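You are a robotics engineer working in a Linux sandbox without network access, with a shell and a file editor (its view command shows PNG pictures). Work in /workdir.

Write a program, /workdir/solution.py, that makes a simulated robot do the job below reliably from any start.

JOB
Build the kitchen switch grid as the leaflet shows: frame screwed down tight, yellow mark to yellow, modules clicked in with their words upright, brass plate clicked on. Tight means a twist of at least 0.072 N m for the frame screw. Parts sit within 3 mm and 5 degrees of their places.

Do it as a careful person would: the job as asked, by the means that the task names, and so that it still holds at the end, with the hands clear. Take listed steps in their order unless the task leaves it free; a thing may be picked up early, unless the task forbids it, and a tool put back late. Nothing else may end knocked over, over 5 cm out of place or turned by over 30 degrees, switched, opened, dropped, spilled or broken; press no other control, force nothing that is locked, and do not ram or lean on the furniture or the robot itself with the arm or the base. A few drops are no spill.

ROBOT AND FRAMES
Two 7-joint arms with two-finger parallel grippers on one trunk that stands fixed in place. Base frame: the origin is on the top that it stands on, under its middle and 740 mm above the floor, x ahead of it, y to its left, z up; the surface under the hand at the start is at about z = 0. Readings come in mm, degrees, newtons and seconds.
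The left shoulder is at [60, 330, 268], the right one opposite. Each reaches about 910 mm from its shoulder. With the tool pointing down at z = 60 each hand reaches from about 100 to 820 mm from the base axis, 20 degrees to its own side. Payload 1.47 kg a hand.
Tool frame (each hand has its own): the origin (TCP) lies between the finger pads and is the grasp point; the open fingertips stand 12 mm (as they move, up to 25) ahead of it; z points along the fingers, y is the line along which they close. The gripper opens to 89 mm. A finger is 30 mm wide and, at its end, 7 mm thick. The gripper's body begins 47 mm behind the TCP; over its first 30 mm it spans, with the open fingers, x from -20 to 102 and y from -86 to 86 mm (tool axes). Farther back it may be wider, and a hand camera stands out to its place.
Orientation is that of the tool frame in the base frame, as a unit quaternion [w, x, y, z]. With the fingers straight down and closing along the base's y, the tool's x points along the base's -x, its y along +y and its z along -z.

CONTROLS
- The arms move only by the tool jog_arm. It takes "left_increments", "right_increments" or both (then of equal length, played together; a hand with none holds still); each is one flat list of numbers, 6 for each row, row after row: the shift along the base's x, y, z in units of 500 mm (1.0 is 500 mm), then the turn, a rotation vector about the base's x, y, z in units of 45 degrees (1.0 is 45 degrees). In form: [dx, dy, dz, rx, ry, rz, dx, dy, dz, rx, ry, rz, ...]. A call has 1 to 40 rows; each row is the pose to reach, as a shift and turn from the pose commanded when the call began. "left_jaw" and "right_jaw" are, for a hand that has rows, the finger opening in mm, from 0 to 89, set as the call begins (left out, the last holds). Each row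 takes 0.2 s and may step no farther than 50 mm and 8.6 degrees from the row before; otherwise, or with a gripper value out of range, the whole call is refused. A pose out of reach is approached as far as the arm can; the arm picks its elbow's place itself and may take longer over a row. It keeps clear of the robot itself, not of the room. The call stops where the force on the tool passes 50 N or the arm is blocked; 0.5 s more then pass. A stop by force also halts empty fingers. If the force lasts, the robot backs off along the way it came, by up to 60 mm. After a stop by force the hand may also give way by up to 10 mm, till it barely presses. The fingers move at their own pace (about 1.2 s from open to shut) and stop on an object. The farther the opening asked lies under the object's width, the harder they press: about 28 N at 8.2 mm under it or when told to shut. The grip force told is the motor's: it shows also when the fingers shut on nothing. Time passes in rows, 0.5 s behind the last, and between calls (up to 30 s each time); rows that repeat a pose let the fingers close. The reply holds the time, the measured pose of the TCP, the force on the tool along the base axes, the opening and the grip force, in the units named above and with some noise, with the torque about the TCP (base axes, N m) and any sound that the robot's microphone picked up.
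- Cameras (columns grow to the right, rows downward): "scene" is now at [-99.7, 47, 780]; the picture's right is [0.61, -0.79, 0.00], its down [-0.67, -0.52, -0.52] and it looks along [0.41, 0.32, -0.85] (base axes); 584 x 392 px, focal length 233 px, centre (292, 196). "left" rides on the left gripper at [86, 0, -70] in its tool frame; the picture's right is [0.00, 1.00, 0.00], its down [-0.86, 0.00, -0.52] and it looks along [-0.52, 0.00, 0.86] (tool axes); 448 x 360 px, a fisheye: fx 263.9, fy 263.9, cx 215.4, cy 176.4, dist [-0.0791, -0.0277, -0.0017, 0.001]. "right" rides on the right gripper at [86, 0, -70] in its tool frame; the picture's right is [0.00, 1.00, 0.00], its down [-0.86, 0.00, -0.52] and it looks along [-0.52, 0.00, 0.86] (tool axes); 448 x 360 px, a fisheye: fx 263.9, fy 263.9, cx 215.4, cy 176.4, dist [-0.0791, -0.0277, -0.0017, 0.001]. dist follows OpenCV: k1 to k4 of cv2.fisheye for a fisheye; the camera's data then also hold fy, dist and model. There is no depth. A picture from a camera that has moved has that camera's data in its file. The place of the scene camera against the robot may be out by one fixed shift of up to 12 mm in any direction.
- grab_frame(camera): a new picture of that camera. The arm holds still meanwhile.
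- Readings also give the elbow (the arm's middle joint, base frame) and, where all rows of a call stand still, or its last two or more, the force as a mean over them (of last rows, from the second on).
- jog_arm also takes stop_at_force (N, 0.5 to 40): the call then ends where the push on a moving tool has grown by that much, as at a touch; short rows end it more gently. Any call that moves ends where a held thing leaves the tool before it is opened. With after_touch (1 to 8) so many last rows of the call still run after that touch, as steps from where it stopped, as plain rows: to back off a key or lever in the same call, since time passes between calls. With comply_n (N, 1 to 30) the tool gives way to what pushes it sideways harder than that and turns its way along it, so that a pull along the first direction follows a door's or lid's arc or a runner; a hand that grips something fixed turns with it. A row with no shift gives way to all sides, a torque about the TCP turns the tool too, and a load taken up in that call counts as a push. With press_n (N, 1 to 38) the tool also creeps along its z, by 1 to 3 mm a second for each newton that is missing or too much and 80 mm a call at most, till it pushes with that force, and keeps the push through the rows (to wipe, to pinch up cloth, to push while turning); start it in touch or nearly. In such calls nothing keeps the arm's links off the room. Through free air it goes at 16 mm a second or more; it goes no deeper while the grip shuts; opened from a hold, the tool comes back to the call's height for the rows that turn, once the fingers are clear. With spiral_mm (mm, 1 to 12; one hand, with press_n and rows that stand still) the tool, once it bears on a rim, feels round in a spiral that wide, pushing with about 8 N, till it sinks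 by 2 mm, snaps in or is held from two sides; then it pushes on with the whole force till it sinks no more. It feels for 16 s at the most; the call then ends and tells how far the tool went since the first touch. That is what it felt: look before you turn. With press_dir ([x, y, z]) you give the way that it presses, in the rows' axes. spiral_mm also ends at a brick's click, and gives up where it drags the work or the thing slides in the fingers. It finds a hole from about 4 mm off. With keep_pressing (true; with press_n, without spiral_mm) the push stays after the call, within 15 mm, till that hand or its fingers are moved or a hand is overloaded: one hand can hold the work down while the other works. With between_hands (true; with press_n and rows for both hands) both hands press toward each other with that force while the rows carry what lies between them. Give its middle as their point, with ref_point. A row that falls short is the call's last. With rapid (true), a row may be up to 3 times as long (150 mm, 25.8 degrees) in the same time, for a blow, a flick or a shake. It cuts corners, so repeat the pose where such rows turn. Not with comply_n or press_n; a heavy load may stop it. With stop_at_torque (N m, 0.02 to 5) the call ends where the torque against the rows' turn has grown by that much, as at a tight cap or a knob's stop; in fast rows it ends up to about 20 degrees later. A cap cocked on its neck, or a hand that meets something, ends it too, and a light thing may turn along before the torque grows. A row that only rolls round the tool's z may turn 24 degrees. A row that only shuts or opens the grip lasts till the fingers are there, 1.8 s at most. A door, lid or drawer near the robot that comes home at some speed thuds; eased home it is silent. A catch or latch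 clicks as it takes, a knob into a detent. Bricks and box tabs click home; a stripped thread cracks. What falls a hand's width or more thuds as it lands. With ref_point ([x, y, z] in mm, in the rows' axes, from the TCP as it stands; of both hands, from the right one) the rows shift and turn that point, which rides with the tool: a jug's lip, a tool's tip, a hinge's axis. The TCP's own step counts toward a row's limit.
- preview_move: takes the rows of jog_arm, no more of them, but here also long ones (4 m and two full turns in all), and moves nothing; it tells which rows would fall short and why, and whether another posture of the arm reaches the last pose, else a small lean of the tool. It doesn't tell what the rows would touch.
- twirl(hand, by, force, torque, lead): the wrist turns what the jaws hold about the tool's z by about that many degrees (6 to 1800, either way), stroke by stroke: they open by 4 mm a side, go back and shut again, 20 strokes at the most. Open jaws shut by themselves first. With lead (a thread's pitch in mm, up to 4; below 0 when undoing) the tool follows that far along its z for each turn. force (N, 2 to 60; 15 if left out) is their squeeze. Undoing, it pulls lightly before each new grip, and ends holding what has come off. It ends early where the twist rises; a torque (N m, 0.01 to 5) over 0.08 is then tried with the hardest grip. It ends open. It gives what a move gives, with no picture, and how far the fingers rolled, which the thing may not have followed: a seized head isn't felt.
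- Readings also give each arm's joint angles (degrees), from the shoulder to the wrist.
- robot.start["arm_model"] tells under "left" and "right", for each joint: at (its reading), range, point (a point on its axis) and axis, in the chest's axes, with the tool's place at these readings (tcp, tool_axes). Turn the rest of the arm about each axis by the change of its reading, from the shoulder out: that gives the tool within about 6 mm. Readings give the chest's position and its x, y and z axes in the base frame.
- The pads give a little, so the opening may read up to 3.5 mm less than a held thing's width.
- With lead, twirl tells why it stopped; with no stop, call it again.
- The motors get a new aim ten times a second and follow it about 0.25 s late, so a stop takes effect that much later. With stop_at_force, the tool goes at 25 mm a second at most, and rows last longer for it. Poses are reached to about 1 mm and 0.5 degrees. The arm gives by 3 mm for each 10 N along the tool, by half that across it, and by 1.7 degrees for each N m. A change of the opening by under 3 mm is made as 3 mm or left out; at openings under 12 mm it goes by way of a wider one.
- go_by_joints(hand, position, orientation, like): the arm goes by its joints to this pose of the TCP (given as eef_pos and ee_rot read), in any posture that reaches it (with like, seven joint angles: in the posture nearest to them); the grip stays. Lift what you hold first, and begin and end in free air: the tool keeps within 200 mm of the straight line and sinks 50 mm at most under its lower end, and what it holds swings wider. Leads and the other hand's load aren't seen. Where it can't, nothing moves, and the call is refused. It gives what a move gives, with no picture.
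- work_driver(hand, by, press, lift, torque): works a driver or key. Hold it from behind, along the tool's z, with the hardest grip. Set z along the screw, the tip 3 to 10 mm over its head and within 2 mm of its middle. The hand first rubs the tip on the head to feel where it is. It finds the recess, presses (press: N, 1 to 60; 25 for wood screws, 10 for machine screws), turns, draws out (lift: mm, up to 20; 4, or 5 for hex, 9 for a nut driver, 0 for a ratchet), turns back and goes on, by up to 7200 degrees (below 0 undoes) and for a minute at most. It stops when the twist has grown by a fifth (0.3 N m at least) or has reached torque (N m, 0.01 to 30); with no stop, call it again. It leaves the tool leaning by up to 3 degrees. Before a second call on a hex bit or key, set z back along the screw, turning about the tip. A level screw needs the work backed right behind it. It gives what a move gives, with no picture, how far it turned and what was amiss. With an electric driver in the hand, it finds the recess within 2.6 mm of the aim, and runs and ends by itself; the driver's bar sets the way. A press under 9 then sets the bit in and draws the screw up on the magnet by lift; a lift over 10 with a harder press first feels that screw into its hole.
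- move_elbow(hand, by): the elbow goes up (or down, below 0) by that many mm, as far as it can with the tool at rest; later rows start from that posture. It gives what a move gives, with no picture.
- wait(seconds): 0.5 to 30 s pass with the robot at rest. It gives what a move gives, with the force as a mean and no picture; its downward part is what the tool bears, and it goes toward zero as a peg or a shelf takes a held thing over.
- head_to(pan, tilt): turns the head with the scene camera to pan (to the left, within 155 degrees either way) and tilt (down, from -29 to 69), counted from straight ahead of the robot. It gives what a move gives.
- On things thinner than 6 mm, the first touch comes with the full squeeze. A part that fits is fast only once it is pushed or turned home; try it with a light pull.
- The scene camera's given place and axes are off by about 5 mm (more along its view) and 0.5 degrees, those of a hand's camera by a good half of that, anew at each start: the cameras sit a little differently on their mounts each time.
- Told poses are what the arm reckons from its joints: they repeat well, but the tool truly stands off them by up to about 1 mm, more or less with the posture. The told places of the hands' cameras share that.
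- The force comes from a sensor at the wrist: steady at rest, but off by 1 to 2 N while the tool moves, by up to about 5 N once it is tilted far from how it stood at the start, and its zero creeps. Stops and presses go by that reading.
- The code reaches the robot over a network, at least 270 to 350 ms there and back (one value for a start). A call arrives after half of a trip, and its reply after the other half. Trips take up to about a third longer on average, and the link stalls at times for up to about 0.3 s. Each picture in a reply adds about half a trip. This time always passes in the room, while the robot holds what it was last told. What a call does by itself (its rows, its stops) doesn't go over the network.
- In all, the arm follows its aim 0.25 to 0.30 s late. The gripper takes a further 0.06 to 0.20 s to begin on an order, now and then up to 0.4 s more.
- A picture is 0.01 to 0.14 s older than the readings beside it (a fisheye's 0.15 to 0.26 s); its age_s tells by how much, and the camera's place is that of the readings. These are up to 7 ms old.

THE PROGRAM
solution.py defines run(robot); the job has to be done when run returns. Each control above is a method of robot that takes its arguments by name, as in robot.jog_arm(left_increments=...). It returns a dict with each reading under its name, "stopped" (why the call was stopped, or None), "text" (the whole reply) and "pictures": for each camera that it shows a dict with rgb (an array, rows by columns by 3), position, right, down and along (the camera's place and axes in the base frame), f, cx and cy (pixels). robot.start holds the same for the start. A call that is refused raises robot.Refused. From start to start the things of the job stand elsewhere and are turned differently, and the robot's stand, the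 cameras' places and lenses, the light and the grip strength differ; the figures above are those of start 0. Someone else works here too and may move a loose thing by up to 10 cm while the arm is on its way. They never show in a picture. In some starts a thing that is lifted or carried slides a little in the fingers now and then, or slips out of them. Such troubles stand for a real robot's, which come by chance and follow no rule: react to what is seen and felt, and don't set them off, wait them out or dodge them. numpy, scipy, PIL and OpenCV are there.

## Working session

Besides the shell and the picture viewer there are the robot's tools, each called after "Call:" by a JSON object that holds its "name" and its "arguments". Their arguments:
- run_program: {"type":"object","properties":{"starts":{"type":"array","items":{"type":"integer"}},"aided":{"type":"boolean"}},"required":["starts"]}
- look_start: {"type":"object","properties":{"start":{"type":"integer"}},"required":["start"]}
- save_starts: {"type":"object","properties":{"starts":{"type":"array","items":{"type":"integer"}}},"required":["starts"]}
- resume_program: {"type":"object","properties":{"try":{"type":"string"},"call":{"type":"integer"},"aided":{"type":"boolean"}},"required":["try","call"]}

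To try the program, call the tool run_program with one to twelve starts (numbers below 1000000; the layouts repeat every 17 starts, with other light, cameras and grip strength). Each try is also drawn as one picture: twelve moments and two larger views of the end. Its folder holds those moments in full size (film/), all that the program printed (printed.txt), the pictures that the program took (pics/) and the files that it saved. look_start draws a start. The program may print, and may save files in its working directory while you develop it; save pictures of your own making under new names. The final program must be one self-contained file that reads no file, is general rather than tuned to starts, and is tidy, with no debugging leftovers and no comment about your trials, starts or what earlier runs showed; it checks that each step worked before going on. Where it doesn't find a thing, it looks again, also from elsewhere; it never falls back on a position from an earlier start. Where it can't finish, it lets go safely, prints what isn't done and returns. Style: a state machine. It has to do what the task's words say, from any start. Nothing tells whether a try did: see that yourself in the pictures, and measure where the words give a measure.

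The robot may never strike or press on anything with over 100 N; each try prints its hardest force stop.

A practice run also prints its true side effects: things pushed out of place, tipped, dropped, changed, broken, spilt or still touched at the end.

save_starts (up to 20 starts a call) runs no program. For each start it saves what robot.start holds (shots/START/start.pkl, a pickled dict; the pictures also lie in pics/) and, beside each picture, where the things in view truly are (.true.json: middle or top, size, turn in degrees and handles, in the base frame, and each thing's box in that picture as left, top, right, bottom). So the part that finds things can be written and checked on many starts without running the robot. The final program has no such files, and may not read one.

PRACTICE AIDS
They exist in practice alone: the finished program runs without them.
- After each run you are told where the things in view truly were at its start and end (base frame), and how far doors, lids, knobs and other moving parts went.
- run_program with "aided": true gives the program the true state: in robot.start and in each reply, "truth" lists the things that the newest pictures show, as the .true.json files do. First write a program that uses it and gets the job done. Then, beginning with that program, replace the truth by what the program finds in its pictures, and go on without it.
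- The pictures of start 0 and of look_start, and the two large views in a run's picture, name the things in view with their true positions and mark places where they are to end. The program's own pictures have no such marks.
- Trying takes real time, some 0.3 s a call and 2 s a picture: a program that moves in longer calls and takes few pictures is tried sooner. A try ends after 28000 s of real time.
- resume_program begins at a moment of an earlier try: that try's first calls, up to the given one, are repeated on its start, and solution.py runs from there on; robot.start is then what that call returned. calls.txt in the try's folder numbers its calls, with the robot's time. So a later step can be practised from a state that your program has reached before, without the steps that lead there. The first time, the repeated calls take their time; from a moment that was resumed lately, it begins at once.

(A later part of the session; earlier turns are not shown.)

```bash
cd /workdir && cat src/s00*.py src/s10*.py src/s20*.py
```

```text
"""Builds the kitchen switch grid: frame, two screws, six modules, brass plate.

Screws, modules and the driver lie on their sides, so one hand picks each up and hands it
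to the other, which takes it end-on and fits it from above.  Lengths are in mm, angles in
degrees.  The box frame has x along a row of modules and y toward the yellow mark.
"""
import copy
import itertools
import re
from dataclasses import dataclass, replace
from enum import Enum, auto

import cv2
import numpy as np
from scipy.spatial.transform import Rotation

HANDS = ('left', 'right')
OTHER = {'left': 'right', 'right': 'left'}
X, Y, Z = np.eye(3)


class Trouble(Exception):
    """A step did not work out; the state machine decides what to do about it."""


class Refusal(Trouble):
    """A move cannot be made, though another one might."""


class Askew(Trouble):
    """A thing lies so badly in the fingers that it has to be taken anew."""


class HemmedIn(Trouble):
    """A thing lies where the fingers cannot get round it."""


# ---------------------------------------------------------------- poses (4 x 4 matrices)

def unit(v):
    v = np.asarray(v, float)
    return v / (np.linalg.norm(v, axis=-1, keepdims=True) + 1e-12)


def pose(position=(0, 0, 0), axes=None):
    T = np.eye(4)
    T[:3, 3] = position
    if axes is not None:
        T[:3, :3] = axes
    return T


def shift(x=0.0, y=0.0, z=0.0):
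    return pose((x, y, z))


def turn(axis, degrees):
    return pose(axes=cv2.Rodrigues(unit(axis) * np.radians(degrees))[0])


def flat(x, y, yaw, z=0.0):
    return shift(x, y, z) @ turn(Z, yaw)


def inverse(T):
    return pose(-T[:3, :3].T @ T[:3, 3], T[:3, :3].T)


def apply(T, points):
    return np.asarray(points, float) @ T[:3, :3].T + T[:3, 3]


def heading(v):
    return float(np.degrees(np.arctan2(v[1], v[0])))


def wrap(degrees, period=360.0):
    return (degrees + period / 2) % period - period / 2


def turn_between(A, B):
    """Rotation vector in degrees, about the base axes, that takes pose A to pose B."""
    return np.degrees(Rotation.from_matrix(B[:3, :3] @ A[:3, :3].T).as_rotvec())


def apart(A, B):
    return np.linalg.norm(A[:3, 3] - B[:3, 3]), np.linalg.norm(turn_between(A, B))


def down(position, yaw, tilt=0.0):
    """Tool pointing down with its camera looking along yaw; tilt leans the fingers that way."""
    return flat(*position[:2], yaw, position[2]) @ turn(Y, 180 - tilt)


def span(low, high, step):
    return np.arange(low, high + step / 2, step)


# ---------------------------------------------------------------- the robot's own shape

def chain(link, a, b, radius, count):
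    return [(link, *p, radius) for p in np.linspace(a, b, count)]


# Balls (link, x, y, z, radius) that fill the right arm standing straight up; the left mirrors it.
ARM_BALLS = np.array(
    chain(0, (0, 0, 20), (0, 0, 140), 50, 4) + chain(1, (0, 0, 185), (0, 0, 268), 50, 3)
    + chain(2, (0, 72, 268), (0, 80, 385), 48, 4) + chain(2, (0, 40, 385), (0, 0, 385), 46, 2)
    + chain(2, (0, 0, 425), (0, 0, 465), 46, 2) + chain(3, (5, 0, 505), (52, 0, 561), 46, 3)
    + chain(4, (52, -68, 561), (-25, -72, 695), 46, 4) + chain(4, (-25, -35, 695), (-25, 0, 700), 43, 2)
    + chain(5, (-25, 0, 745), (-25, 0, 785), 42, 2) + chain(5, (-25, -35, 825), (-25, -62, 903), 36, 3)
    + chain(6, (-25, -5, 903), (-60, 10, 903), 42, 2) + chain(6, (-101, 0, 890), (-101, 0, 980), 42, 4))
CAMERA = pose((86.3, 0, -69.9), np.transpose([(0, 1, 0), (-0.8557, 0, -0.5175), (-0.5175, 0, 0.8557)]))


def camera_pose(picture):
    axes = np.transpose([picture[axis] for axis in ('right', 'down', 'along')])
    return pose(picture['position'], Rotation.from_matrix(axes).as_matrix())


def finger_reach(opening):
    """How far the fingertips stand ahead of the TCP."""
    return float(np.interp(opening, (0, 20, 34, 45, 60, 75, 89), (23.6, 24.4, 24, 22.8, 20.2, 16.5, 11.4)))


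def hand_balls(opening):
    """Balls (x, y, z, radius) in the tool frame that fill the gripper and its camera."""
    tip, half = finger_reach(opening), opening / 2
    balls = [(0, y, z, r) for y, z, r in ((0, -135, 42), (-18, -112, 38), (18, -112, 38), (0, -75, 26),
                                          (-32, -78, 26), (32, -78, 26))]
    balls += [(86, 0, -70, 21), (70, 0, -100, 14), (50, 0, -125, 14)]
    for side in (-1, 1):
        balls += [(x, side * (half + 3.5), tip - 3.5, 3.5) for x in (-11.5, -6, 0, 6, 11.5)]
        balls += [(x, side * (half + 5.5), tip - z, 5.5) for x in (-9.5, 0, 9.5) for z in (14, 25, 36)]
        balls += [(x, side * (half + out), tip - z, 12) for x in (-6, 6)
                  for out, z in ((14, 50), (28, 60), (26 - half / 4, 80))]
    return np.array(balls, float)


POST_BALLS = np.array([(0, 0, 20, 52), (0, 0, 60, 40), (45, 0, 95, 28), (10, 0, 100, 32)]
                      + [(*p, 24) for p in np.linspace((0, 0, 130), (-150, 0, 760), 20)], float)


class Arm:
    """Kinematics of one arm, for many postures at once."""

    def __init__(self, model, chest):
        self.limits = np.array(model['range'], float)
        self.points = np.array(model['point']) + chest
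        self.axes = unit(model['axis'])
        self.tool = pose(np.array(model['tcp']) + chest,
                         Rotation.from_matrix(np.transpose(model['tool_axes'])).as_matrix())
        upright = self.links(-np.array([model['at']], float))[0]
        self.points = np.array([apply(T, p) for T, p in zip(upright, self.points)])
        self.axes = np.array([T[:3, :3] @ a for T, a in zip(upright, self.axes)])
        self.tool = upright[7] @ self.tool
        self.foot = self.points[0] * (1, 1, 0)
        self.sense = np.sign(self.axes.sum(1))

    def links(self, q):
        """Motion of the foot and the seven links away from the upright posture."""
        a = np.radians(q)[..., None, None]
        K = np.cross(np.eye(3), self.axes[:, None, :])
        R = np.eye(3) + np.sin(a) * K + (1 - np.cos(a)) * (K @ K)
        T = np.tile(np.eye(4), (len(q), 8, 1, 1))
        T[:, 1:, :3, :3] = R
        T[:, 1:, :3, 3] = self.points - np.einsum('njab,jb->nja', R, self.points)
        for j in range(2, 8):
            T[:, j] = T[:, j - 1] @ T[:, j]
        return T

    def tcp(self, q):
        return self.links(np.array([q], float))[0, 7] @ self.tool

    def solve(self, goals, start=None, swing=0.0):
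        """Joint angles for the tool poses, and which of them are reached within the limits."""
        goals = np.asarray(goals)
        if start is None:
            out = goals[:, :3, 3] - 200 * goals[:, :3, 2] - self.foot
            q = np.tile([0, -15, swing, 130, 0, 65, 0.0], (len(goals), 1))
            q[:, 0] = np.degrees(np.arctan2(out[:, 1], out[:, 0])) * self.sense[0] - 0.8 * swing
            now = self.links(q)[:, 7] @ self.tool
            x = np.einsum('nab,na->nb', now[:, :3, :3], goals[:, :3, 0])
            q[:, 6] = np.degrees(np.arctan2(x[:, 1], x[:, 0])) * self.sense[6]
        else:
            q = np.array(np.broadcast_to(start, (len(goals), 7)), float)
        for _ in range(22):
            T = self.links(q)
            now = T[:, 7] @ self.tool
            axes = np.einsum('njab,jb->nja', T[:, :7, :3, :3], self.axes)
            points = np.einsum('njab,jb->nja', T[:, :7, :3, :3], self.points) + T[:, :7, :3, 3]
            twist = Rotation.from_matrix(goals[:, :3, :3] @ now[:, :3, :3].transpose(0, 2, 1)).as_rotvec()
            error = np.c_[goals[:, :3, 3] - now[:, :3, 3], 200 * twist]
            J = np.concatenate([np.cross(axes, now[:, None, :3, 3] - points), 200 * axes], 2)
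            J[:, 2] = 0
            step = J @ np.linalg.solve(J.transpose(0, 2, 1) @ J + 60 * np.eye(6), error[..., None])
            step = np.degrees(step[..., 0])
            q += step / np.maximum(1, np.abs(step).max(1, keepdims=True) / 25)
            q[:, 1::2] = np.clip(q[:, 1::2], self.limits[1::2, 0] + (3, 28, 3), self.limits[1::2, 1] - 3)
        if start is None:
            q[:, ::2] = wrap(q[:, ::2])
        return q, (np.linalg.norm(error, axis=1) < 0.7) & (np.abs(q[:, ::2]) < 168).all(1)

    def balls(self, q, opening, load=None):
        """Centres, radii and link numbers of the balls of arm, gripper (7) and load (8)."""
        T = self.links(np.atleast_2d(q))
        hand = hand_balls(opening)
        link = np.r_[ARM_BALLS[:, 0], [7] * len(hand)]
        if load is not None:
            hand, link = np.r_[hand, load], np.r_[link, [8] * len(load)]
        centres = np.r_[ARM_BALLS[:, 1:4] * (1, self.sense[0], 1) + self.foot, apply(self.tool, hand[:, :3])]
        T = T[:, np.minimum(link, 7).astype(int)]
        centres = np.einsum('nkab,kb->nka', T[..., :3, :3], centres) + T[..., :3, 3]
        return centres, np.r_[ARM_BALLS[:, 4], hand[:, 3]], link


# ---------------------------------------------------------------- moving the arms

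SELF_GAP = 10.0    # between parts of the robot
ROOM_GAP = 22.0    # between a travelling arm and the things on the table

# Postures for the arm that is not needed; the last ones turn its shoulder housing away.
PARKS = np.array([(a, -25, 0, 130, 0, 75, 0) for a in (-30, -10, -50, 10, 30)]
                 + [(s, 0, a - s, 108, 0, 72, 0) for s in (-110, -155, 125) for a in (-25, 0, -45)
                    if abs(a - s) < 165], float)


class Room:
    """The things to keep clear of, as boxes: name -> list of (pose of the middle, half size)."""

    def __init__(self):
        self.boxes = {}

    def put(self, name, T, boxes):
        self.boxes[name] = [(T @ pose(np.add(low, high) / 2), np.subtract(high, low) / 2) for low, high in boxes]

    def drop(self, name):
        self.boxes.pop(name, None)

    def distance(self, points, skip=(), above=0.0):
        """How far each point is from the nearest box that reaches above some height."""
        nearest = np.full(points.shape[:-1], 999.0)
        for name, boxes in self.boxes.items():
            for T, half in boxes:
                if name in skip or T[2, 3] + np.abs(T[2, :3]) @ half < above:
                    continue
                out = np.abs((points - T[:3, 3]) @ T[:3, :3]) - half
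                d = np.linalg.norm(np.maximum(out, 0), axis=-1) + np.minimum(out.max(-1), 0)
                nearest = np.minimum(nearest, d)
        return nearest

    def height(self, points, names):
        """The top of the highest of these level things over or under each point; 0 on the bare table."""
        height = np.zeros(points.shape[:-1])
        for T, half in (box for name in names for box in self.boxes.get(name, ())):
            covered = (np.abs((points - T[:3, 3]) @ T[:3, :3])[..., :2] < half[:2]).all(-1)
            height = np.maximum(height, covered * (T[2, 3] + half[2]))
        return height


def ball_gap(centres, radii, others, other_radii):
    """Least gap between the balls of each posture and some fixed balls."""
    d2 = (centres ** 2).sum(-1)[..., None] + (others ** 2).sum(-1)[..., None, :] \
        - 2 * centres @ np.swapaxes(others, -1, -2)
    return (np.sqrt(np.maximum(d2, 0)) - radii[:, None] - other_radii).min((-1, -2))


def clicks(reply):
    return bool(re.search('snap|click', reply['text']))


class Rig:
    """The robot's controls, with poses as matrices and paths that keep clear of the room."""

    def __init__(self, robot):
        self.robot, self.now, self.room = robot, robot.start, Room()
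        chest = np.array(self.now['chest position'])
        self.arms = {h: Arm(self.now['arm_model'][h], chest) for h in HANDS}
        self.aim = {h: self.tool(h) for h in HANDS}
        self.load = dict.fromkeys(HANDS)
        # A hand camera's told pose is off by a shift in the base frame and by a small pose on its mount.
        self.camera_shift = {h: (camera_pose(self.now['pictures'][h]) @ inverse(CAMERA) - self.tool(h))[:3, 3]
                             for h in HANDS}
        self.mounts = {camera: np.eye(4) for camera in (*HANDS, 'scene')}

    def call(self, control, **arguments):
        try:
            reply = getattr(self.robot, control)(**arguments)
        except self.robot.Refused as refusal:
            raise Refusal(f'{control} was refused: {refusal}') from None
        if 'left_eef_pos' in reply:
            self.now = reply
        return reply

    def tool(self, hand):
        w, x, y, z = self.now[hand + '_ee_rot']
        return pose(self.now[hand + '_eef_pos'], Rotation.from_quat([x, y, z, w]).as_matrix())

    def joints(self, hand):
        return np.array(self.now[hand + '_joint angles'], float)

    def width(self, hand):
        return self.now[hand + '_grip_width']

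    def nearer_first(self, point):
        return sorted(HANDS, key=lambda hand: np.linalg.norm(self.arms[hand].foot - point))

    def balls(self, hand, q=None, opening=None):
        return self.arms[hand].balls(self.joints(hand) if q is None else q,
                                     self.width(hand) if opening is None else opening, self.load[hand])

    # -- clearances

    def room_gap(self, hand, q, opening=None, skip=()):
        centres, radii, link = self.balls(hand, q, opening)
        centres, radii = centres[:, link > 2], radii[link > 2]
        tips = np.outer(radii < 6, Z)    # they may go down to what a thing lies on
        return (np.minimum(self.room.distance(centres + 2.5 * tips, skip), (centres + 6 * tips)[..., 2]) - radii).min(1)

    def body_gap(self, hand, q, opening=None):
        """Gap to the post, to the other arm's foot and to the arm's own lower links."""
        centres, radii, link = self.balls(hand, q, opening)
        fixed = np.r_[POST_BALLS, ARM_BALLS[ARM_BALLS[:, 0] < 2, 1:] + np.r_[self.arms[OTHER[hand]].foot, 0]]
        return np.minimum(ball_gap(centres[:, link > 2], radii[link > 2], fixed[:, :3], fixed[:, 3]),
                          ball_gap(centres[:, link > 5], radii[link > 5], centres[:, link < 3], radii[link < 3]))

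    def arm_gap(self, hand, q, other_q=None, opening=None):
        centres, radii, link = self.balls(hand, q, opening)
        others, other_radii, _ = self.balls(OTHER[hand], other_q)
        return ball_gap(centres[:, link > 1], radii[link > 1], others[0], other_radii)

    def postures(self, hand, goals, opening=None, skip=(), gap=4.0, loaded=True):
        """For each run of tool poses (goals[i][j]): joint angles, and their worth (below 0: unfit)."""
        goals = np.asarray(goals)
        arm, load = self.arms[hand], self.load[hand]
        self.load[hand] = load if loaded else None
        best, worth = np.zeros((*goals.shape[:2], 7)), np.full(len(goals), -999.0)
        for swing in (0, 30, -30):
            todo = np.flatnonzero(worth < 8)
            if not len(todo):
                break
            q, run, value = None, [], np.full(len(todo), 25.0)
            for j in range(goals.shape[1]):
                q, reached = arm.solve(goals[todo, j], q, swing)
                value = np.min([value, np.where(reached, 164 - np.abs(q[:, 6]), -99), 2 * (arm.limits[3, 1] - 5 - q[:, 3]),
                                (self.body_gap(hand, q, opening) - SELF_GAP) / 2.5,
                                4 * (self.room_gap(hand, q, opening, skip) - gap)], 0)
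                run.append(q)
            better = value > worth[todo] + (3 if swing else 0) * (worth[todo] > 0)
            best[todo[better]], worth[todo[better]] = np.stack(run, 1)[better], value[better]
        self.load[hand] = load
        return best, worth

    # -- long moves, by the joints

    def leg_is_clear(self, hand, a, b, room_gap):
        q = np.linspace(a, b, 3 + int(np.abs(b - a).max() / 5))
        tcp = (self.arms[hand].links(q)[:, 7] @ self.arms[hand].tool)[:, :3, 3]
        if (np.linalg.norm(tcp - np.linspace(tcp[0], tcp[-1], len(q)), axis=1).max() > 160
                or tcp[:, 2].min() < min(tcp[0, 2], tcp[-1, 2]) - 25):
            return False
        from_ends = np.linalg.norm(tcp[:, None] - tcp[[0, -1]], axis=2)
        for gap, wanted in ((self.room_gap, room_gap), (self.body_gap, SELF_GAP + 6), (self.arm_gap, SELF_GAP + 12)):
            g = gap(hand, q)
            if (g < np.minimum(wanted, (g[[0, -1]] - 1.5 + 0.04 * from_ends).min(1))).any():
                return False
        return True

    def route(self, hand, goal):
        """The cheapest chain of clear joint moves to a posture, or None."""
        arm, here = self.arms[hand], self.joints(hand)
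        if self.leg_is_clear(hand, here, goal, ROOM_GAP):
            return [goal]
        nodes = [here, goal]
        for q in (here, goal):
            T = arm.tcp(q)
            moves = [shift(z=70), shift(z=160), pose(-70 * T[:3, 2])]
            moves += [pose(70 * np.array([np.cos(a), np.sin(a), 0.7])) for a in np.radians(range(0, 360, 60))]
            lifted, reached = arm.solve([m @ T for m in moves], q)
            nodes += list(lifted[reached]) + [q + change * joint for joint in np.eye(7)[[0, 1, 3]] for change in (-25, 25)]
        nodes += [np.where(np.arange(7) < first, a, b) for first in (1, 2, 4) for a, b in ((here, goal), (goal, here))]
        for azimuth in range(-40, 101, 28):
            for lean, bend in ((-25, 125), (5, 95)):
                nodes.append(np.array([azimuth, lean, 0, bend, 0, 180 - lean - bend, (here[6] + goal[6]) / 2]))
        nodes = np.array(nodes)
        free = np.min([self.room_gap(hand, nodes), self.body_gap(hand, nodes), self.arm_gap(hand, nodes)], 0)
        within = (np.abs(nodes - arm.limits.mean(1)) < np.ptp(arm.limits, axis=1) / 2 - 4).all(1)
        nodes = nodes[(free > SELF_GAP + 8) & within | (np.arange(len(nodes)) < 2)]
        cost = np.abs(nodes[:, None] - nodes) @ [1, 1, 0.5, 1, 0.3, 0.3, 0.2] + 40
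        frontier, done = [(cost[0, j] + cost[j, 1], cost[0, j], [0, j]) for j in range(2, len(nodes))], {0}
        while frontier:
            frontier.sort(key=lambda entry: -entry[0])
            _, spent, path = frontier.pop()
            i = path[-1]
            if i in done or not self.leg_is_clear(hand, nodes[path[-2]], nodes[i], ROOM_GAP):
                continue
            if i == 1:
                return list(nodes[path[1:]])
            done.add(i)
            frontier += [(spent + cost[i, j] + cost[j, 1] * (j != 1), spent + cost[i, j], path + [j])
                         for j in range(len(nodes)) if j not in done]
        return None

    def follow(self, hand, route, splits=3):
        """Go through some postures; a leg that the robot refuses in one piece is made in halves."""
        for q in route:
            T, here = self.arms[hand].tcp(q), self.joints(hand)
            x, y, z, w = Rotation.from_matrix(T[:3, :3]).as_quat().tolist()
            try:
                stopped = self.call('go_by_joints', hand=hand, position=T[:3, 3].tolist(), orientation=[w, x, y, z],
                                    like=q.tolist())['stopped']
            except Refusal:
                if not splits or np.abs(q - here).max() < 20:
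                    raise
                self.follow(hand, [(here + q) / 2, q], splits - 1)
                continue
            self.aim[hand] = self.tool(hand)
            if stopped:
                raise Trouble(f'the {hand} arm was stopped on its way: {stopped}')

    def park(self, hand, busy, opening=None):
        """Move this arm to where it leaves most room for the postures 'busy' of the other; tells whether it could."""
        parks = PARKS.copy()
        parks[:, 6] = np.clip(self.joints(hand)[6], -130, 130)
        parks = parks[self.room_gap(hand, parks) > ROOM_GAP]
        gaps = np.array([self.arm_gap(OTHER[hand], busy, q, opening).min() for q in parks])
        enough = min(70, gaps.max(initial=0) - 4)
        for i in np.argsort(-np.minimum(gaps, enough), kind='stable')[:8]:
            route = [] if np.abs(parks[i] - self.joints(hand)).max() < 12 else self.route(hand, parks[i])
            if route is not None:
                self.follow(hand, route)
                return True
        return False

    def make_room(self, hand, busy, opening):
        """Get the other arm out of this one's way; if it is hemmed in, this one lets it out first."""
        if not self.park(OTHER[hand], busy, opening) and self.park(hand, self.joints(OTHER[hand])):
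            self.park(OTHER[hand], busy, opening)

    def travel(self, hand, run, opening=None, together=False):
        """Go to the first of some postures; unless they work together, the other arm makes room for all."""
        run = np.atleast_2d(run)
        if not together and self.arm_gap(hand, run, opening=opening).min() < 45:
            self.make_room(hand, run, opening)
            if self.arm_gap(hand, run, opening=opening).min() < SELF_GAP:
                raise Refusal(f'the other arm cannot make room for the {hand} one')
        route = self.route(hand, run[0])
        if not route and not together:
            self.make_room(hand, np.r_[run, np.linspace(self.joints(hand), run[0], 8)], opening)
            route = self.route(hand, run[0])
        if not route and not together and self.park(hand, self.joints(OTHER[hand])):
            route = self.route(hand, run[0])
        if not route:
            raise Refusal(f'no clear way for the {hand} arm')
        self.follow(hand, route)

    def reach(self, hand, runs, opening=None, skip=(), gap=4.0, together=False):
        """Travel to the start of the first of several runs of tool poses that the arm can do."""
        q, worth = self.postures(hand, runs, opening, skip, gap)
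        if together:
            worth = np.minimum(worth, (self.arm_gap(hand, q[:, 0], opening=opening) - 3 * SELF_GAP) / 4)
        trouble = Refusal(f'out of reach of the {hand} arm')
        for i in np.argsort(-np.minimum(worth, 8), kind='stable')[:4]:
            if worth[i] > 0:
                try:
                    self.travel(hand, q[i], opening, together)
                    return i
                except Refusal as refusal:
                    trouble = refusal
        raise trouble

    # -- short moves, in a straight line

    def rows(self, hand, goal, step, hold=0):
        start = self.aim[hand]
        way, rotation = goal[:3, 3] - start[:3, 3], turn_between(start, goal)
        count = int(np.clip(np.ceil(max(np.linalg.norm(way) / step, np.linalg.norm(rotation) / 7)), 1, 40 - hold))
        rows = np.outer(np.minimum(np.arange(1, count + hold + 1) / count, 1), np.r_[way / 500, rotation / 45])
        return {hand + '_increments': rows.ravel().tolist()}

    def allows(self, hand, goal):
        """Whether the robot would make this straight move in full."""
        return 'fall short' not in self.call('preview_move', **self.rows(hand, goal, 25))['text']

    def jog(self, hand, goal=None, step=30.0, hold=0, jaw=None, **options):
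        goal = self.aim[hand] if goal is None else goal
        if jaw is not None:
            options[hand + '_jaw'] = float(jaw)
        reply = self.call('jog_arm', **self.rows(hand, goal, step, hold), **options)
        missed = reply['stopped'] or 'press_n' in options or apart(goal, self.tool(hand))[0] > 1.5
        self.aim[hand] = self.tool(hand) if missed else goal
        return reply

    def move(self, hand, goal, step=30.0):
        """A straight move through free air that has to arrive."""
        for _ in range(3):
            reply = self.jog(hand, goal, step, 1)
            off, angle = apart(goal, self.tool(hand))
            if reply['stopped']:
                raise Trouble(f'the {hand} hand was stopped: {reply["stopped"]}')
            if off < 1.5 and angle < 1.2:
                return
            self.aim[hand] = self.tool(hand)
        if off > 4 or angle > 3:
            raise Refusal(f'the {hand} hand falls short by {off:.0f} mm and {angle:.0f} degrees')

    def touch(self, hand, goal, force=3.0, step=2.0):
        """Feel along a straight line; tells whether the hand met something."""
        return bool(self.jog(hand, goal, step, stop_at_force=force)['stopped'])

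    def jaws(self, hand, opening):
        self.jog(hand, hold=2, jaw=opening)
        return self.width(hand)

    def press(self, hand, force, rows, give=2.0):
        """Push along the fingers without side load; tells whether something clicked."""
        return clicks(self.jog(hand, hold=rows, press_n=force, comply_n=give))

    def rub(self, hand, radius, force):
        """Go once round a level circle while pressing."""
        angles = np.radians(span(0, 360, 30))
        rows = np.zeros((len(angles) + 2, 6))
        rows[:-2, :2] = radius / 500 * np.c_[np.cos(angles), np.sin(angles)]
        self.call('jog_arm', **{hand + '_increments': rows.ravel().tolist()}, press_n=force)
        self.aim[hand] = self.tool(hand)

    def ease(self, hand):
        """Take the load off a hand that presses, without moving what it holds."""
        for _ in range(3):
            if np.linalg.norm(self.now[hand + '_force']) < 5:
                return
            self.press(hand, 1, 3, give=1)

    def over(self, hand, goal):
        """How far the tool stands above a pose."""
        return self.tool(hand)[2, 3] - goal[2, 3]
```

```bash
cd /workdir && cat src/s30*.py src/s40*.py
```

```text
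# ---------------------------------------------------------------- pictures and edge models

EDGE = 0.035       # step in log brightness per pixel that counts as half an edge


def sample(image, uv):
    spots = np.asarray(uv, np.float32).reshape(-1, 1, 2)
    values = [cv2.remap(image, spots[i:i + 30000], None, cv2.INTER_LINEAR, borderMode=cv2.BORDER_REPLICATE)
              for i in range(0, len(spots), 30000)]
    return np.concatenate(values or [np.zeros((0, image.shape[2]))]).reshape(*uv.shape[:-1], image.shape[2])


def blur(image, sigma):
    return cv2.GaussianBlur(image, (0, 0), sigma)


def edge_field(tone, step=EDGE):
    """Per pixel: how surely an edge runs there, times the cosine and sine of twice its direction."""
    gx, gy = cv2.Sobel(tone, -1, 1, 0, scale=1 / 8), cv2.Sobel(tone, -1, 0, 1, scale=1 / 8)
    xx, yy, xy = (gx * gx).mean(2), (gy * gy).mean(2), (gx * gy).mean(2)
    return np.dstack([yy - xx, -2 * xy]) / (xx + yy + step ** 2)[..., None]


def doubled(directions):
    u, v = np.moveaxis(unit(directions), -1, 0)
    return np.stack([u * u - v * v, 2 * u * v], -1)


def through_box(points, eye, low, high):
    """Where the lines from the points (0) to the eye (1) enter and leave a box."""
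    way = eye - points + 1e-9
    a, b = (low - points) / way, (high - points) / way
    return np.maximum(np.minimum(a, b).max(-1), 0), np.minimum(np.maximum(a, b).min(-1), 1)


class View:
    """One picture with its lens, its camera's pose and the parts of the robot that hide things in it."""

    def __init__(self, rig, camera, picture):
        self.camera, self.mounts, self.told = camera, rig.mounts, camera_pose(picture)
        self.tools = {hand: rig.tool(hand) for hand in HANDS}
        self.focal = np.array([picture['f'], picture.get('fy', picture['f'])])
        self.centre, self.dist = np.array([picture['cx'], picture['cy']]), picture.get('dist')
        rgb = picture['rgb'].astype(np.float32)
        self.image = blur(rgb, 0.7) + 0.12 * np.median(rgb) + 1
        self.field = edge_field(np.log(self.image))
        self.window = np.ones((*rgb.shape[:2], 1), np.float32)
        if camera in HANDS:
            self.told = pose(-rig.camera_shift[camera]) @ self.told
            self.tools[camera] = self.told @ inverse(CAMERA)
            v, u = np.indices(rgb.shape[:2])
            self.window[(v > 312) | (np.hypot(u - 224, v - 180) > 226)] = 0
        self.window[[0, 1, -2, -1]] = self.window[:, [0, 1, -2, -1]] = 0
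        balls, self.screens = [POST_BALLS], []
        for hand in HANDS:
            centres, radii, link = rig.balls(hand)
            bulky = (link < 8) & (radii > 6) & (np.linalg.norm(centres[0] - self.eye, axis=1) > radii + 22)
            balls.append(np.c_[centres[0], radii][bulky])
            half, tip = rig.width(hand) / 2, finger_reach(rig.width(hand))
            for side in (0, 180):
                self.screens.append((inverse(self.tools[hand] @ turn(Z, side)),
                                     (-16, half - 0.3 if half > 3 else 0, tip - 55), (16, half + 11, tip + 0.7)))
        self.balls = np.concatenate(balls)

    def hide(self, T, boxes):
        """The same view with what lies behind these boxes left out."""
        view = copy.copy(self)
        view.screens = self.screens + [(inverse(T), low, high) for low, high in boxes]
        return view

    @property
    def pose(self):
        return self.told @ self.mounts[self.camera]

    @property
    def eye(self):
        return self.pose[:3, 3]

    def project(self, points):
        p = apply(inverse(self.pose), points)
        if self.dist is None:
            return p[..., :2] / np.maximum(p[..., 2:], 1) * self.focal + self.centre
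        off = np.hypot(p[..., :1], p[..., 1:2]) + 1e-9
        angle = np.minimum(np.arctan2(off, p[..., 2:]), 1.25)
        bent = angle * np.polyval([*self.dist[::-1], 1], angle * angle)
        return p[..., :2] * bent / off * self.focal + self.centre

    def sees(self, points, room=None):
        """Which of the points are in the picture with nothing of the robot or the room before them."""
        seen = sample(self.window, self.project(points))[:, 0] > 0.99
        points, eye = points[seen], self.eye
        rays, centres = unit(points - eye), self.balls[:, :3] - eye
        depth = rays @ centres.T
        free = ~((depth > 0) & ((centres ** 2).sum(1) - depth ** 2 < self.balls[:, 3] ** 2)
                 & (depth - self.balls[:, 3] < np.linalg.norm(points - eye, axis=1)[:, None])).any(1)
        boxes = [(inverse(T), -half, half) for parts in room.boxes.values() for T, half in parts] if room else []
        for T, low, high in self.screens + boxes:
            enter, leave = through_box(apply(T, points), apply(T, eye), low, high)
            free &= enter >= leave
        seen[seen] = free
        return seen

    def edge_points(self, points, tangents, reach):
        """The picture's edge nearest to each projected point: place, normal and strength."""
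        uv = self.project(points)
        along = unit(self.project(points + 0.5 * tangents) - uv)
        normal = along[:, ::-1] * (-1, 1)
        offsets = span(-reach - 1, reach + 1, 0.25)
        profile = sample(self.image, uv[:, None, None] + offsets[:, None, None] * normal[:, None, None]
                         + np.array([[-1], [0], [1]]) * along[:, None, None]).mean(2)
        slope = np.sqrt(((profile[:, 4:] - profile[:, :-4]) ** 2).mean(2)) / profile.mean((1, 2))[:, None]
        before, at, after = slope[:, :-2], slope[:, 1:-1], slope[:, 2:]
        merit = np.where((at >= before) & (at >= after), np.sqrt(at), 0) * np.exp(-(offsets[3:-3] / reach) ** 2)
        best = np.arange(len(uv)), merit.argmax(1)
        fine = (before - after)[best] / np.minimum((before - 2 * at + after)[best], -1e-6) / 8
        found = uv + normal * (offsets[3:-3][best[1]] + np.clip(fine, -0.2, 0.2))[:, None]
        return found, normal, at[best] * (merit[best] > 0)


def slab(x, y, z0, z1):
    return (-x, -y, z0), (x, y, z1)


def outline(x0, x1, y0, y1, z):
    corners = [(x0, y0, z), (x1, y0, z), (x1, y1, z), (x0, y1, z)]
    return list(zip(corners, corners[1:] + corners[:1]))


def box_lines(boxes):
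    lines = []
    for (x0, y0, z0), (x1, y1, z1) in boxes:
        bottom, top = outline(x0, x1, y0, y1, z0), outline(x0, x1, y0, y1, z1)
        lines += bottom + top + [(a[0], b[0]) for a, b in zip(bottom, top)]
    return lines


class Shape:
    """A thing's edges in its own frame: lines, level rings (x, y, z, radius) and rods (z0, z1, radius)."""

    def __init__(self, step, lines=(), rings=(), rods=(), solids=()):
        self.step, self.rods, self.solids = step, rods, solids
        pieces = [self.stroke(a, b) for a, b in lines]
        for x, y, z, radius in rings:
            a = np.linspace(0, 2 * np.pi, max(8, int(6.3 * radius / step)), endpoint=False)
            c, s = np.cos(a), np.sin(a)
            pieces.append(np.c_[x + radius * c, y + radius * s, z + 0 * a, -s, c, 0 * a])
        self.marks = np.concatenate(pieces)

    def stroke(self, a, b):
        way = np.subtract(b, a, dtype=float)
        count = round(np.linalg.norm(way) / self.step)
        return np.c_[a + np.outer((np.arange(count) + 0.5) / max(count, 1), way), np.tile(unit(way), (count, 1))]

    def edges(self, view, T):
        """Points and tangents, in the thing's frame, of the edges that the view shows at this pose."""
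        eye = apply(inverse(T), view.eye)
        side = unit(np.cross(Z, eye))
        marks = np.concatenate([self.marks] + [self.stroke(s * r * side + z0 * Z, s * r * side + z1 * Z)
                                               for z0, z1, r in self.rods for s in (-1, 1)])
        points, way = marks[:, :3], eye - marks[:, :3]
        seen = np.linalg.norm(np.cross(unit(way), marks[:, 3:]), axis=1) > 0.35
        for low, high in self.solids:
            enter, leave = through_box(points, eye, np.add(low, 0.2), np.subtract(high, 0.2))
            seen &= enter >= leave
        for z0, z1, radius in self.rods:
            enter, leave = through_box(points, eye, (-999, -999, z0 + 0.2), (999, 999, z1 - 0.2))
            nearest = np.clip(-(points * way)[:, :2].sum(1) / ((way[:, :2] ** 2).sum(1) + 1e-9), enter, leave)
            seen &= (enter >= leave) | (np.hypot(*(points + nearest[:, None] * way)[:, :2].T) > 0.9 * radius)
        seen[seen] = view.sees(apply(T, points[seen]))
        return points[seen], marks[seen, 3:]


def likeness(shape, views, T, offsets=((0, 0, 0),), fields=None):
    """How well the pictures show the shape's edges (1: all of them) at the pose plus each offset."""
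    total, count = np.zeros(len(offsets)), 0.15 * len(shape.marks)
    for view, field in zip(views, fields or [view.field for view in views]):
        points, tangents = shape.edges(view, T)
        points, tangents = apply(T, points), tangents @ T[:3, :3].T
        wanted = doubled(view.project(points + tangents) - view.project(points))
        total += (sample(field, view.project(points + np.asarray(offsets)[:, None])) * wanted).sum((1, 2))
        count += len(points)
    return total / count


def nudge(twist):
    return pose(twist[:3], cv2.Rodrigues(np.radians(twist[3:]))[0])


def adjust(sights, place, count, reaches):
    """Find the unknowns x, each likely within 1, for which the poses place(x) put edges on edges.

    A sight is a view and a function that gives the edges which it shows at a pose.
    """
    def misses(x):
        return np.concatenate([((view.project(apply(T, points)) - found) * normal).sum(1)
                               for T, (view, points, found, normal, _) in zip(place(x), seen)])

    x = np.zeros(count)
    for reach in reaches:
        seen = []
        for T, (view, edges) in zip(place(x), sights):
            points, tangents = edges(view, T)
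            seen.append((view, points, *view.edge_points(apply(T, points), tangents @ T[:3, :3].T, reach)))
        strength = np.concatenate([entry[-1] for entry in seen])
        miss, start = misses(x), x
        slopes = np.transpose([misses(x + 0.01 * dx) - miss for dx in np.eye(count)]) / 0.01
        for scale in np.geomspace(reach, max(0.4, reach / 5), 6):
            weight = strength / (strength + EDGE) / (1 + ((miss + slopes @ (x - start)) / scale) ** 2)
            weighted = slopes.T * weight
            x = np.linalg.solve(weighted @ slopes + np.eye(count), weighted @ (slopes @ start - miss))
    return place(x)


def fit(shape, views, T, freedom, reaches=(3, 2, 1.5)):
    """Refine a pose; the rows of freedom are its likely errors, as shifts and turns in the thing's frame."""
    return adjust([(view, shape.edges) for view in views], lambda x: [T @ nudge(x @ freedom)] * len(views),
                  len(freedom), reaches)[0]


def freedoms(*sizes, axes=np.eye(3)):
    """Likely errors along and about three axes (columns, in the thing's frame); zero sizes are left out."""
    return (np.kron(np.eye(2), axes.T) * np.array(sizes)[:, None])[np.nonzero(sizes)]


def search(shape, views, poses, radius, step, freedom, keep=4, plane=(X, Y), wider=()):
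    """Try each pose at all offsets in a plane, refine the best (first with wider reaches); gives (likeness, pose)."""
    offsets = np.array(list(itertools.product(span(-radius, radius, step), repeat=2))) @ np.array(plane)
    pixels = [step * view.focal[0] / np.linalg.norm(poses[0][:3, 3] - view.eye) for view in views]
    fields = [blur(view.field, 0.2 + size / 2) for view, size in zip(views, pixels)]
    scores = np.array([likeness(shape, views, T, offsets, fields) for T in poses])
    results = []
    for i in np.argsort(-scores.max(1))[:keep]:
        start = pose(offsets[scores[i].argmax()]) @ poses[i]
        T = fit(shape, views, start, freedom, (*wider, 1.5 + max(pixels), 2, 1.5))
        results.append((likeness(shape, views, T)[0], T))
    return max(results, key=lambda result: result[0])


class TableMap:
    """The pictures laid onto a level plane and merged: log colour, less that of the bare table.

    Over the things named as floors, the plane is raised by their height.
    """

    def __init__(self, views, room, floors, T, half_x, half_y, cell):
        self.cell, self.axes = cell, T[:3, :3]
        xs, ys = span(-half_x, half_x, cell), span(-half_y, half_y, cell)
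        self.points = apply(T, np.dstack([*np.meshgrid(xs, ys), np.zeros((len(ys), len(xs)))]))
        # How far what stands 1 mm over the plane seems to be shifted on it.
        self.slant = np.mean([(T[:3, 3] - view.eye) / (view.eye[2] - T[2, 3]) for view in views] or [-Z], 0) + Z
        self.floor = room.height(self.points, floors)
        self.points[..., 2] += self.floor
        size, coarse = (len(xs), len(ys)), (len(xs) // 4, len(ys) // 4)
        probes = cv2.resize(self.points, coarse)
        total, self.weight = np.zeros(self.points.shape, np.float32), np.zeros(size[::-1], np.float32)
        for view in views:
            seen = view.sees(probes.reshape(-1, 3), room).reshape(coarse[::-1])
            if seen.sum() < 50:
                continue
            tone = np.log(sample(view.image, view.project(self.points)))
            small = cv2.resize(tone, coarse, interpolation=cv2.INTER_AREA)
            steep = (view.eye - probes)[..., 2] / np.linalg.norm(view.eye - probes, axis=2)
            table = np.median(small[seen & (steep >= np.median(steep[seen]))], 0)
            for tolerance in (0.25, 0.15, 0.1):
                off = small - table
                bare = seen * np.exp(-(off ** 2).mean(2) / tolerance ** 2 - off.var(2) / 0.04 ** 2)
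                bare = bare.astype(np.float32)[..., None]
                table = (blur(bare * small, 12 / cell) + 1e-3 * table) / (blur(bare, 12 / cell)[..., None] + 1e-3)
            weight = (cv2.resize(np.float32(seen), size) > 0.99) \
                * cv2.resize(steep ** 4 * (300 / (view.eye[2] - T[2, 3])) ** 2, size)
            total += weight[..., None] * (tone - cv2.resize(table, size))
            self.weight += weight
        self.colour = total / (self.weight[..., None] + 1e-4)

    def peaks(self, merit, count, apart_by):
        """The best places of a merit map, as (merit, index)."""
        merit, found = merit.copy(), []
        for _ in range(count):
            i = np.unravel_index(merit.argmax(), merit.shape)
            found.append((float(merit[i]), i))
            merit[np.linalg.norm(self.points - self.points[i], axis=2) < apart_by] = -1
        return found


# ---------------------------------------------------------------- the things of the job

@dataclass(eq=False)
class Grip:
    tool: np.ndarray    # the tool's pose in the thing's frame
    width: float
    opening: float
    use: str            # 'fit' the thing from this grip, 'pass' it to the other hand, or only 'shift' it
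    cost: float = 0.0


@dataclass(eq=False)
class Rest:
    """A way of lying on the table."""
    pose: np.ndarray    # at yaw 0
    period: int         # of its yaw
    grips: list


@dataclass(eq=False)
class Kind:
    """A sort of thing; its z axis points up when it is fitted or used."""
    shape: Shape
    bulk: list          # boxes that hold it
    holds: list         # grips to fit it from
    rests: list         # the usual one first
    spot: float         # radius of its patch of colour
    middle: float       # z of that patch
    level: float        # height at which the patch shows best on a map
    sure: float         # likeness that proves it in a close picture
    girths: tuple = ()  # ranges of widths at which the fingers hold it well enough to shift it
    slack: float = 2.0  # by how much a planned grip's width may be off
    falls: tuple = ()   # orientations in which it may lean on something

    @property
    def size(self):
        return np.abs(np.array(self.bulk) - (0, 0, self.middle)).max()


@dataclass(eq=False)
class Thing:
    name: str
    kind: Kind
    colour: tuple
    seat: tuple = None              # its place on the frame
    boss: tuple = None              # how the tint of a module's rocker, lens or carrier differs from its face
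    pose: np.ndarray = None         # where it lies or sits, if that is known
    rest: Rest = None
    last: np.ndarray = None         # the point where it was seen or held last
    home: np.ndarray = None         # where it was first picked up
    hand: str = None
    grip: Grip = None
    in_hand: np.ndarray = None      # its pose in the tool's frame
    misses: int = 0                 # troubles since a hand took it
    tries: tuple = ()               # the places where the hands have gone for it in vain
    failed: tuple = ()              # the (hand, grip, place) of grips that have not worked
    done: bool = False

    def tries_at(self, point):
        return sum(np.linalg.norm((place - point)[:2]) < 25 for place in self.tries)

    def doubted(self, point):
        """Whether two picks, a rake and one more pick have failed there: what shows may be something else."""
        return self.tries_at(point) in (4, 7, 10)


def lying(tilt, height, roll=0):
    """Pose of a thing on its side, its z axis along x and rising by tilt."""
    return shift(z=height) @ turn(Y, 90 - tilt) @ turn(Z, roll)


def both_ways(tips, width, opening, use, cost=0.0):
    """The two grips, half a turn apart, that have the fingertips at this pose."""
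    return [Grip(tips @ turn(Z, yaw) @ shift(z=-finger_reach(width)), width, opening, use, cost + yaw / 90)
            for yaw in (0, 180)]


def pinches(rest, use, width, openings, floor, leans, behind=None, across=None, yaw=0, cost=0):
    """Grips from above whose fingers end 'floor' over the table and lean along yaw.

    They stay behind an edge (x, height), or close across a point (x, height).
    """
    grips = []
    for lean, (rank, opening) in itertools.product(leans, enumerate(openings)):
        c, s = np.cos(np.radians(lean)), np.sin(np.radians(lean))
        z = floor + 12 * abs(s)
        if behind:
            x, out = behind[0], -15 * c if lean >= 0 else ((behind[1] - z) * s - 15) / c
        else:
            x, out = across[0], ((across[1] - z) * s + np.clip(30 * s, -9, 9)) / c
        tips = inverse(rest) @ flat(x, 0, yaw) @ down((out, 0, z), 0, lean)
        grips += both_ways(tips, width, opening, use, cost + abs(lean) / (5 if lean > 0 else 3) + 8 * rank)
    return grips


def end_on(z, width, opening, yaws):
    """Grips along the thing's z axis, from above, with the fingertips at z."""
    return [grip for yaw in yaws for grip in both_ways(down((0, 0, z), yaw), width, opening, 'fit')]


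def through_windows(depth, width, opening):
    """Grips with a finger in each outer window of a row, upright or rolled for a longer reach."""
    return [grip for y in (-31, 31) for roll in (0, -10, 10)
            for grip in both_ways(down((0, y, -depth), 90) @ turn(X, roll), width, opening, 'fit', abs(roll))]


def windows(half_x, half_y, z, seats=tuple(itertools.product((-31, 0, 31), (-31, 31)))):
    return [line for x, y in seats for line in outline(x - half_x, x + half_x, y - half_y, y + half_y, z)]


def square_wall(inner, outer, z0, z1):
    bands = (-outer, -inner), (inner, outer)
    return [((a, -outer, z0), (b, outer, z1)) for a, b in bands] + [((-outer, a, z0), (outer, b, z1)) for a, b in bands]


def mirrored(lines):
    return [(np.multiply(a, flip), np.multiply(b, flip)) for a, b in lines for flip in ((1, 1, 1), (1, -1, 1))]


LEANS = (0, 15, -15, 30, -30, 45, -45)
STEEP = 0.24       # sine of the least slope of a driver that sticks in something
LEVEL = freedoms(5, 5, 0, 0, 0, 5)


def module_kind():
    """Origin under the flange, z out of the face, y to the top of its word."""
    bulk = [slab(10.5, 18, -22, 0), slab(13, 21, 0, 2.7), slab(11.25, 16, 2.7, 12.5)]
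    holds = end_on(3.5, 32, 46, (0,))
    broad, narrow, face_down = lying(6.5, 13, 180), lying(7.8, 20.8, 90), shift(z=14.5) @ turn(X, 180)
    rests = [Rest(broad, 360, pinches(broad, 'pass', 36, (52, 44), 2, LEANS[:-1], behind=(-4, 26))
                  + pinches(broad, 'shift', 38, (54, 46), 3, LEANS, across=(-3, 13), yaw=90)
                  + pinches(broad, 'shift', 42, (56, 49), 6, LEANS, across=(3, 16))
                  + pinches(broad, 'shift', 42, (56,), 21.5, LEANS[:1], across=(0, 24), cost=30)),
             Rest(narrow, 360, pinches(narrow, 'pass', 21, (38, 30), 8, LEANS[:-1], behind=(-5.5, 42))
                  + pinches(narrow, 'shift', 38, (54,), 12, LEANS, across=(-3, 24), yaw=90)),
             Rest(shift(z=22), 180, holds + pinches(shift(z=22), 'shift', 26, (42,), 12, LEANS, across=(0, 24), yaw=90)),
             Rest(face_down, 180, pinches(face_down, 'pass', 36, (52,), 18, LEANS[3:], across=(0, 28))
                  + pinches(face_down, 'shift', 21, (38,), 18, LEANS, across=(0, 28), yaw=90))]
    return Kind(Shape(4, box_lines(bulk), solids=bulk), bulk + [((-8, -5, 12), (8, 14, 16))], holds, rests,
                13, -4, 22, 0.3, ((19, 47),))


def screw_kind():
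    """Origin under the head."""
    side = lying(7, 4.5)
    grips = pinches(side, 'pass', 4, (16, 12), 0.3, (0, -15), behind=(-6.5, 9)) \
        + pinches(side, 'shift', 4, (12,), 0.3, LEANS[:3], behind=(-14, 3), cost=5) \
        + pinches(side, 'shift', 4, (20,), 0.3, LEANS[:1], across=(12, 4.5), cost=5)
    for yaw, opening in ((0, 20), (30, 28), (-30, 28), (60, 36), (-60, 36), (90, 36)):
        middle = pinches(side, 'shift', 4, (opening,), 0.3, LEANS, across=(-8, 3), yaw=yaw, cost=abs(yaw) / 10)
        grips += middle + [replace(grip, tool=grip.tool @ shift(aside), cost=grip.cost + abs(aside) / 2)
                           for grip in middle[:2] for aside in (-13, -8, 8, 13)]
    shape = Shape(2, rings=[(0, 0, 0, 4.5), (0, 0, 4, 4.2), (0, 0, -20, 1.8)], rods=[(-20, 0, 2), (0, 4, 4.5)])
    return Kind(shape, [slab(2, 2, -20, 0), slab(4.5, 4.5, 0, 4)], end_on(-2, 8.8, 22, (0,)),
                [Rest(side, 360, grips)], 5, -8, 3.3, 0.5, ((2, 11), (20, 26)))


def driver_kind():
    """Origin at the tip."""
    side = lying(4.3, 3.3)
    shape = Shape(5, rings=[(0, 0, 1, 1.6), (0, 0, 100, 11), (0, 0, 124, 13.3), (0, 0, 188, 16.8), (0, 0, 203, 11)],
                  rods=[(0, 100, 2.75), (100, 124, 13.5), (124, 145, 14.4), (145, 188, 16.6), (188, 200, 16)])
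    grips = pinches(side, 'pass', 31, (55, 44), 3, LEANS[:-1], behind=(146, 30))
    for x in (150, 175):
        grips += pinches(side, 'shift', 31, (55, 42), 5, LEANS[:5], across=(x, 16), cost=10)
    falls = [turn(Z, yaw) @ lying(tilt, 0) for tilt in range(-45, 46, 15) for yaw in range(0, 360, 6)]
    return Kind(shape, [slab(3, 3, 0, 100), slab(14, 14, 100, 140), slab(17, 17, 140, 204)],
                end_on(154, 32.3, 55, (0,)), [Rest(side, 360, grips)], 17, 156, 22, 0.35, ((24, 36),), 3.5, falls)


def panel_kind(lines, rings, thickness, height, holds):
    """The frame or the plate; origin in the middle of the top face.  It lies on a rest or on the table."""
    tilts = [pose()] + [turn(turn(Z, way)[:3, 0], tilt) for tilt in (16, 32, 48) for way in range(0, 360, 45)]
    return Kind(Shape(8, outline(-73, 73, -73, 73, 0) + lines, rings), [slab(73, 73, -thickness, 0)], holds,
                [Rest(shift(z=z), 180, holds) for z in (height, thickness)], 55, 0, 22, 0.4,
                falls=[tilt @ turn(Z, yaw) for tilt in tilts for yaw in range(0, 180, 10)])


SCREW_HOLES = [(x, 0, 0, 2.5) for x in (-56, 56)]
MODULE, SCREW, DRIVER = module_kind(), screw_kind(), driver_kind()
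FRAME = panel_kind(windows(10.8, 18.3, 0), SCREW_HOLES, 12, 34, through_windows(8, 40, 50))
PLATE = panel_kind(windows(12, 16.5, 0), [], 9, 31, through_windows(7, 38, 48))
BLOCK = Kind(Shape(6, box_lines([slab(40, 22, -20, 0)]), solids=[slab(40, 22, -20, 0)]),
             [slab(40, 22, -20, 0)], [], [Rest(shift(z=20), 180, [])], 22, 0, 22, 0.4)

FRAME_HEIGHT = 62.0     # of its top face, seated on the box
BOX_MARK, FRAME_MARK = (0, 92, 18), (0, 61, 0)
BOX_BODY = [slab(69, 69, 18, 50)] + square_wall(66, 69, 50, 58.6)
BOARD = (-120, -100, -40), (120, 110, 18)
BOLTS = [((x - 7, y - 7, 18), (x + 7, y + 7, 26)) for x in (-104, 104) for y in (-83, 93)]
BATTENS = square_wall(43, 57, 0, 22)
FLOORS = ('box', 'block', 'frame', 'frame rest', 'brass plate', 'brass plate rest')    # what a thing may fall on
BOX = Shape(8, outline(-69, 69, -69, 69, 58.6) + outline(-66, 66, -66, 66, 58.6)
            + outline(-119.6, 119.6, -99.6, 109.6, 18) + outline(-35, 35, 75, 103.3, 18.3)[1:]
            + outline(48, 62, -8, 8, 50)[::2] + outline(-48, -62, -8, 8, 50)[::2],
            [(x, 0, 50, 2) for x in (-56, 56)], solids=BOX_BODY)
LEAFLET_SLOPE = turn(X, 60)
LEAFLET = Shape(10, [apply(LEAFLET_SLOPE, line) for line in outline(-213, 213, 0, 305, 0)])
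OPEN_FINGERS = Shape(3, mirrored([((-14.4, 44.4, -20), (-14.4, 44.4, 5)), ((-10, 44.4, 9.8), (9, 44.4, 9.8)),
                                  ((15, 52, -4), (15, 52, 7)), ((15, 47, 9.8), (15, 50.5, 9.8))]))

# Colours against the bare table, in log units: brightness, red less green, green less blue; and their spread.
GREY, BRASS = ((-0.11, -0.09, -0.18), (0.3, 0.06, 0.08)), ((0.1, 0.07, 0.35), (0.6, 0.08, 0.16))
RED, ORANGE = ((-0.35, 0.75, -0.09), (0.45, 0.35, 0.16)), ((-0.1, 0.36, 0.57), (0.4, 0.12, 0.3))
BLACK, WHITE = ((-0.65, -0.06, -0.16), (0.35, 0.08, 0.1)), ((0.44, -0.07, -0.14), (0.3, 0.06, 0.08))
BEIGE, WOOD = ((0.33, -0.01, 0.02), (0.2, 0.05, 0.07)), ((-0.15, 0.18, 0.18), (0.2, 0.06, 0.07))
ROCKER, LENS, CARRIER = (6, 0, 0), (0, 4, -4), (-6, 0, 0)      # lighter, redder, darker


def leaflet_steps():
    """The things in the order in which the leaflet uses them."""
    return [Thing('frame', FRAME, GREY, (0, 0, 0)),
            Thing('left screw', SCREW, None, (-56, 0, 0)),
            Thing('right screw', SCREW, None, (56, 0, 0)),
            Thing('screwdriver', DRIVER, BLACK, (0, 0, 0)),
            Thing('oven switch', MODULE, RED, (-31, 31, 0), ROCKER),
            Thing('hob switch', MODULE, BLACK, (0, 31, 0), ROCKER),
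            Thing('fridge switch', MODULE, WHITE, (31, 31, 0), ROCKER),
            Thing('neon', MODULE, ORANGE, (-31, -31, 0), LENS),
            Thing('middle fuse', MODULE, BEIGE, (0, -31, 0), CARRIER),
            Thing('right fuse', MODULE, BEIGE, (31, -31, 0), CARRIER),
            Thing('brass plate', PLATE, BRASS, (0, 0, 9))]


def filling(boxes):
    """Balls (x, y, z, radius) that roughly fill some boxes."""
    balls = []
    for low, high in boxes:
        middle, half = np.add(low, high) / 2, np.subtract(high, low) / 2
        radius = max(half.min(), half.max() / 6)
        grid = [np.linspace(-h, h, 1 + int(np.ceil(h / radius))) for h in np.maximum(half - radius, 0)]
        balls += [(*(middle + p), radius) for p in itertools.product(*grid)]
    return np.array(balls)
```

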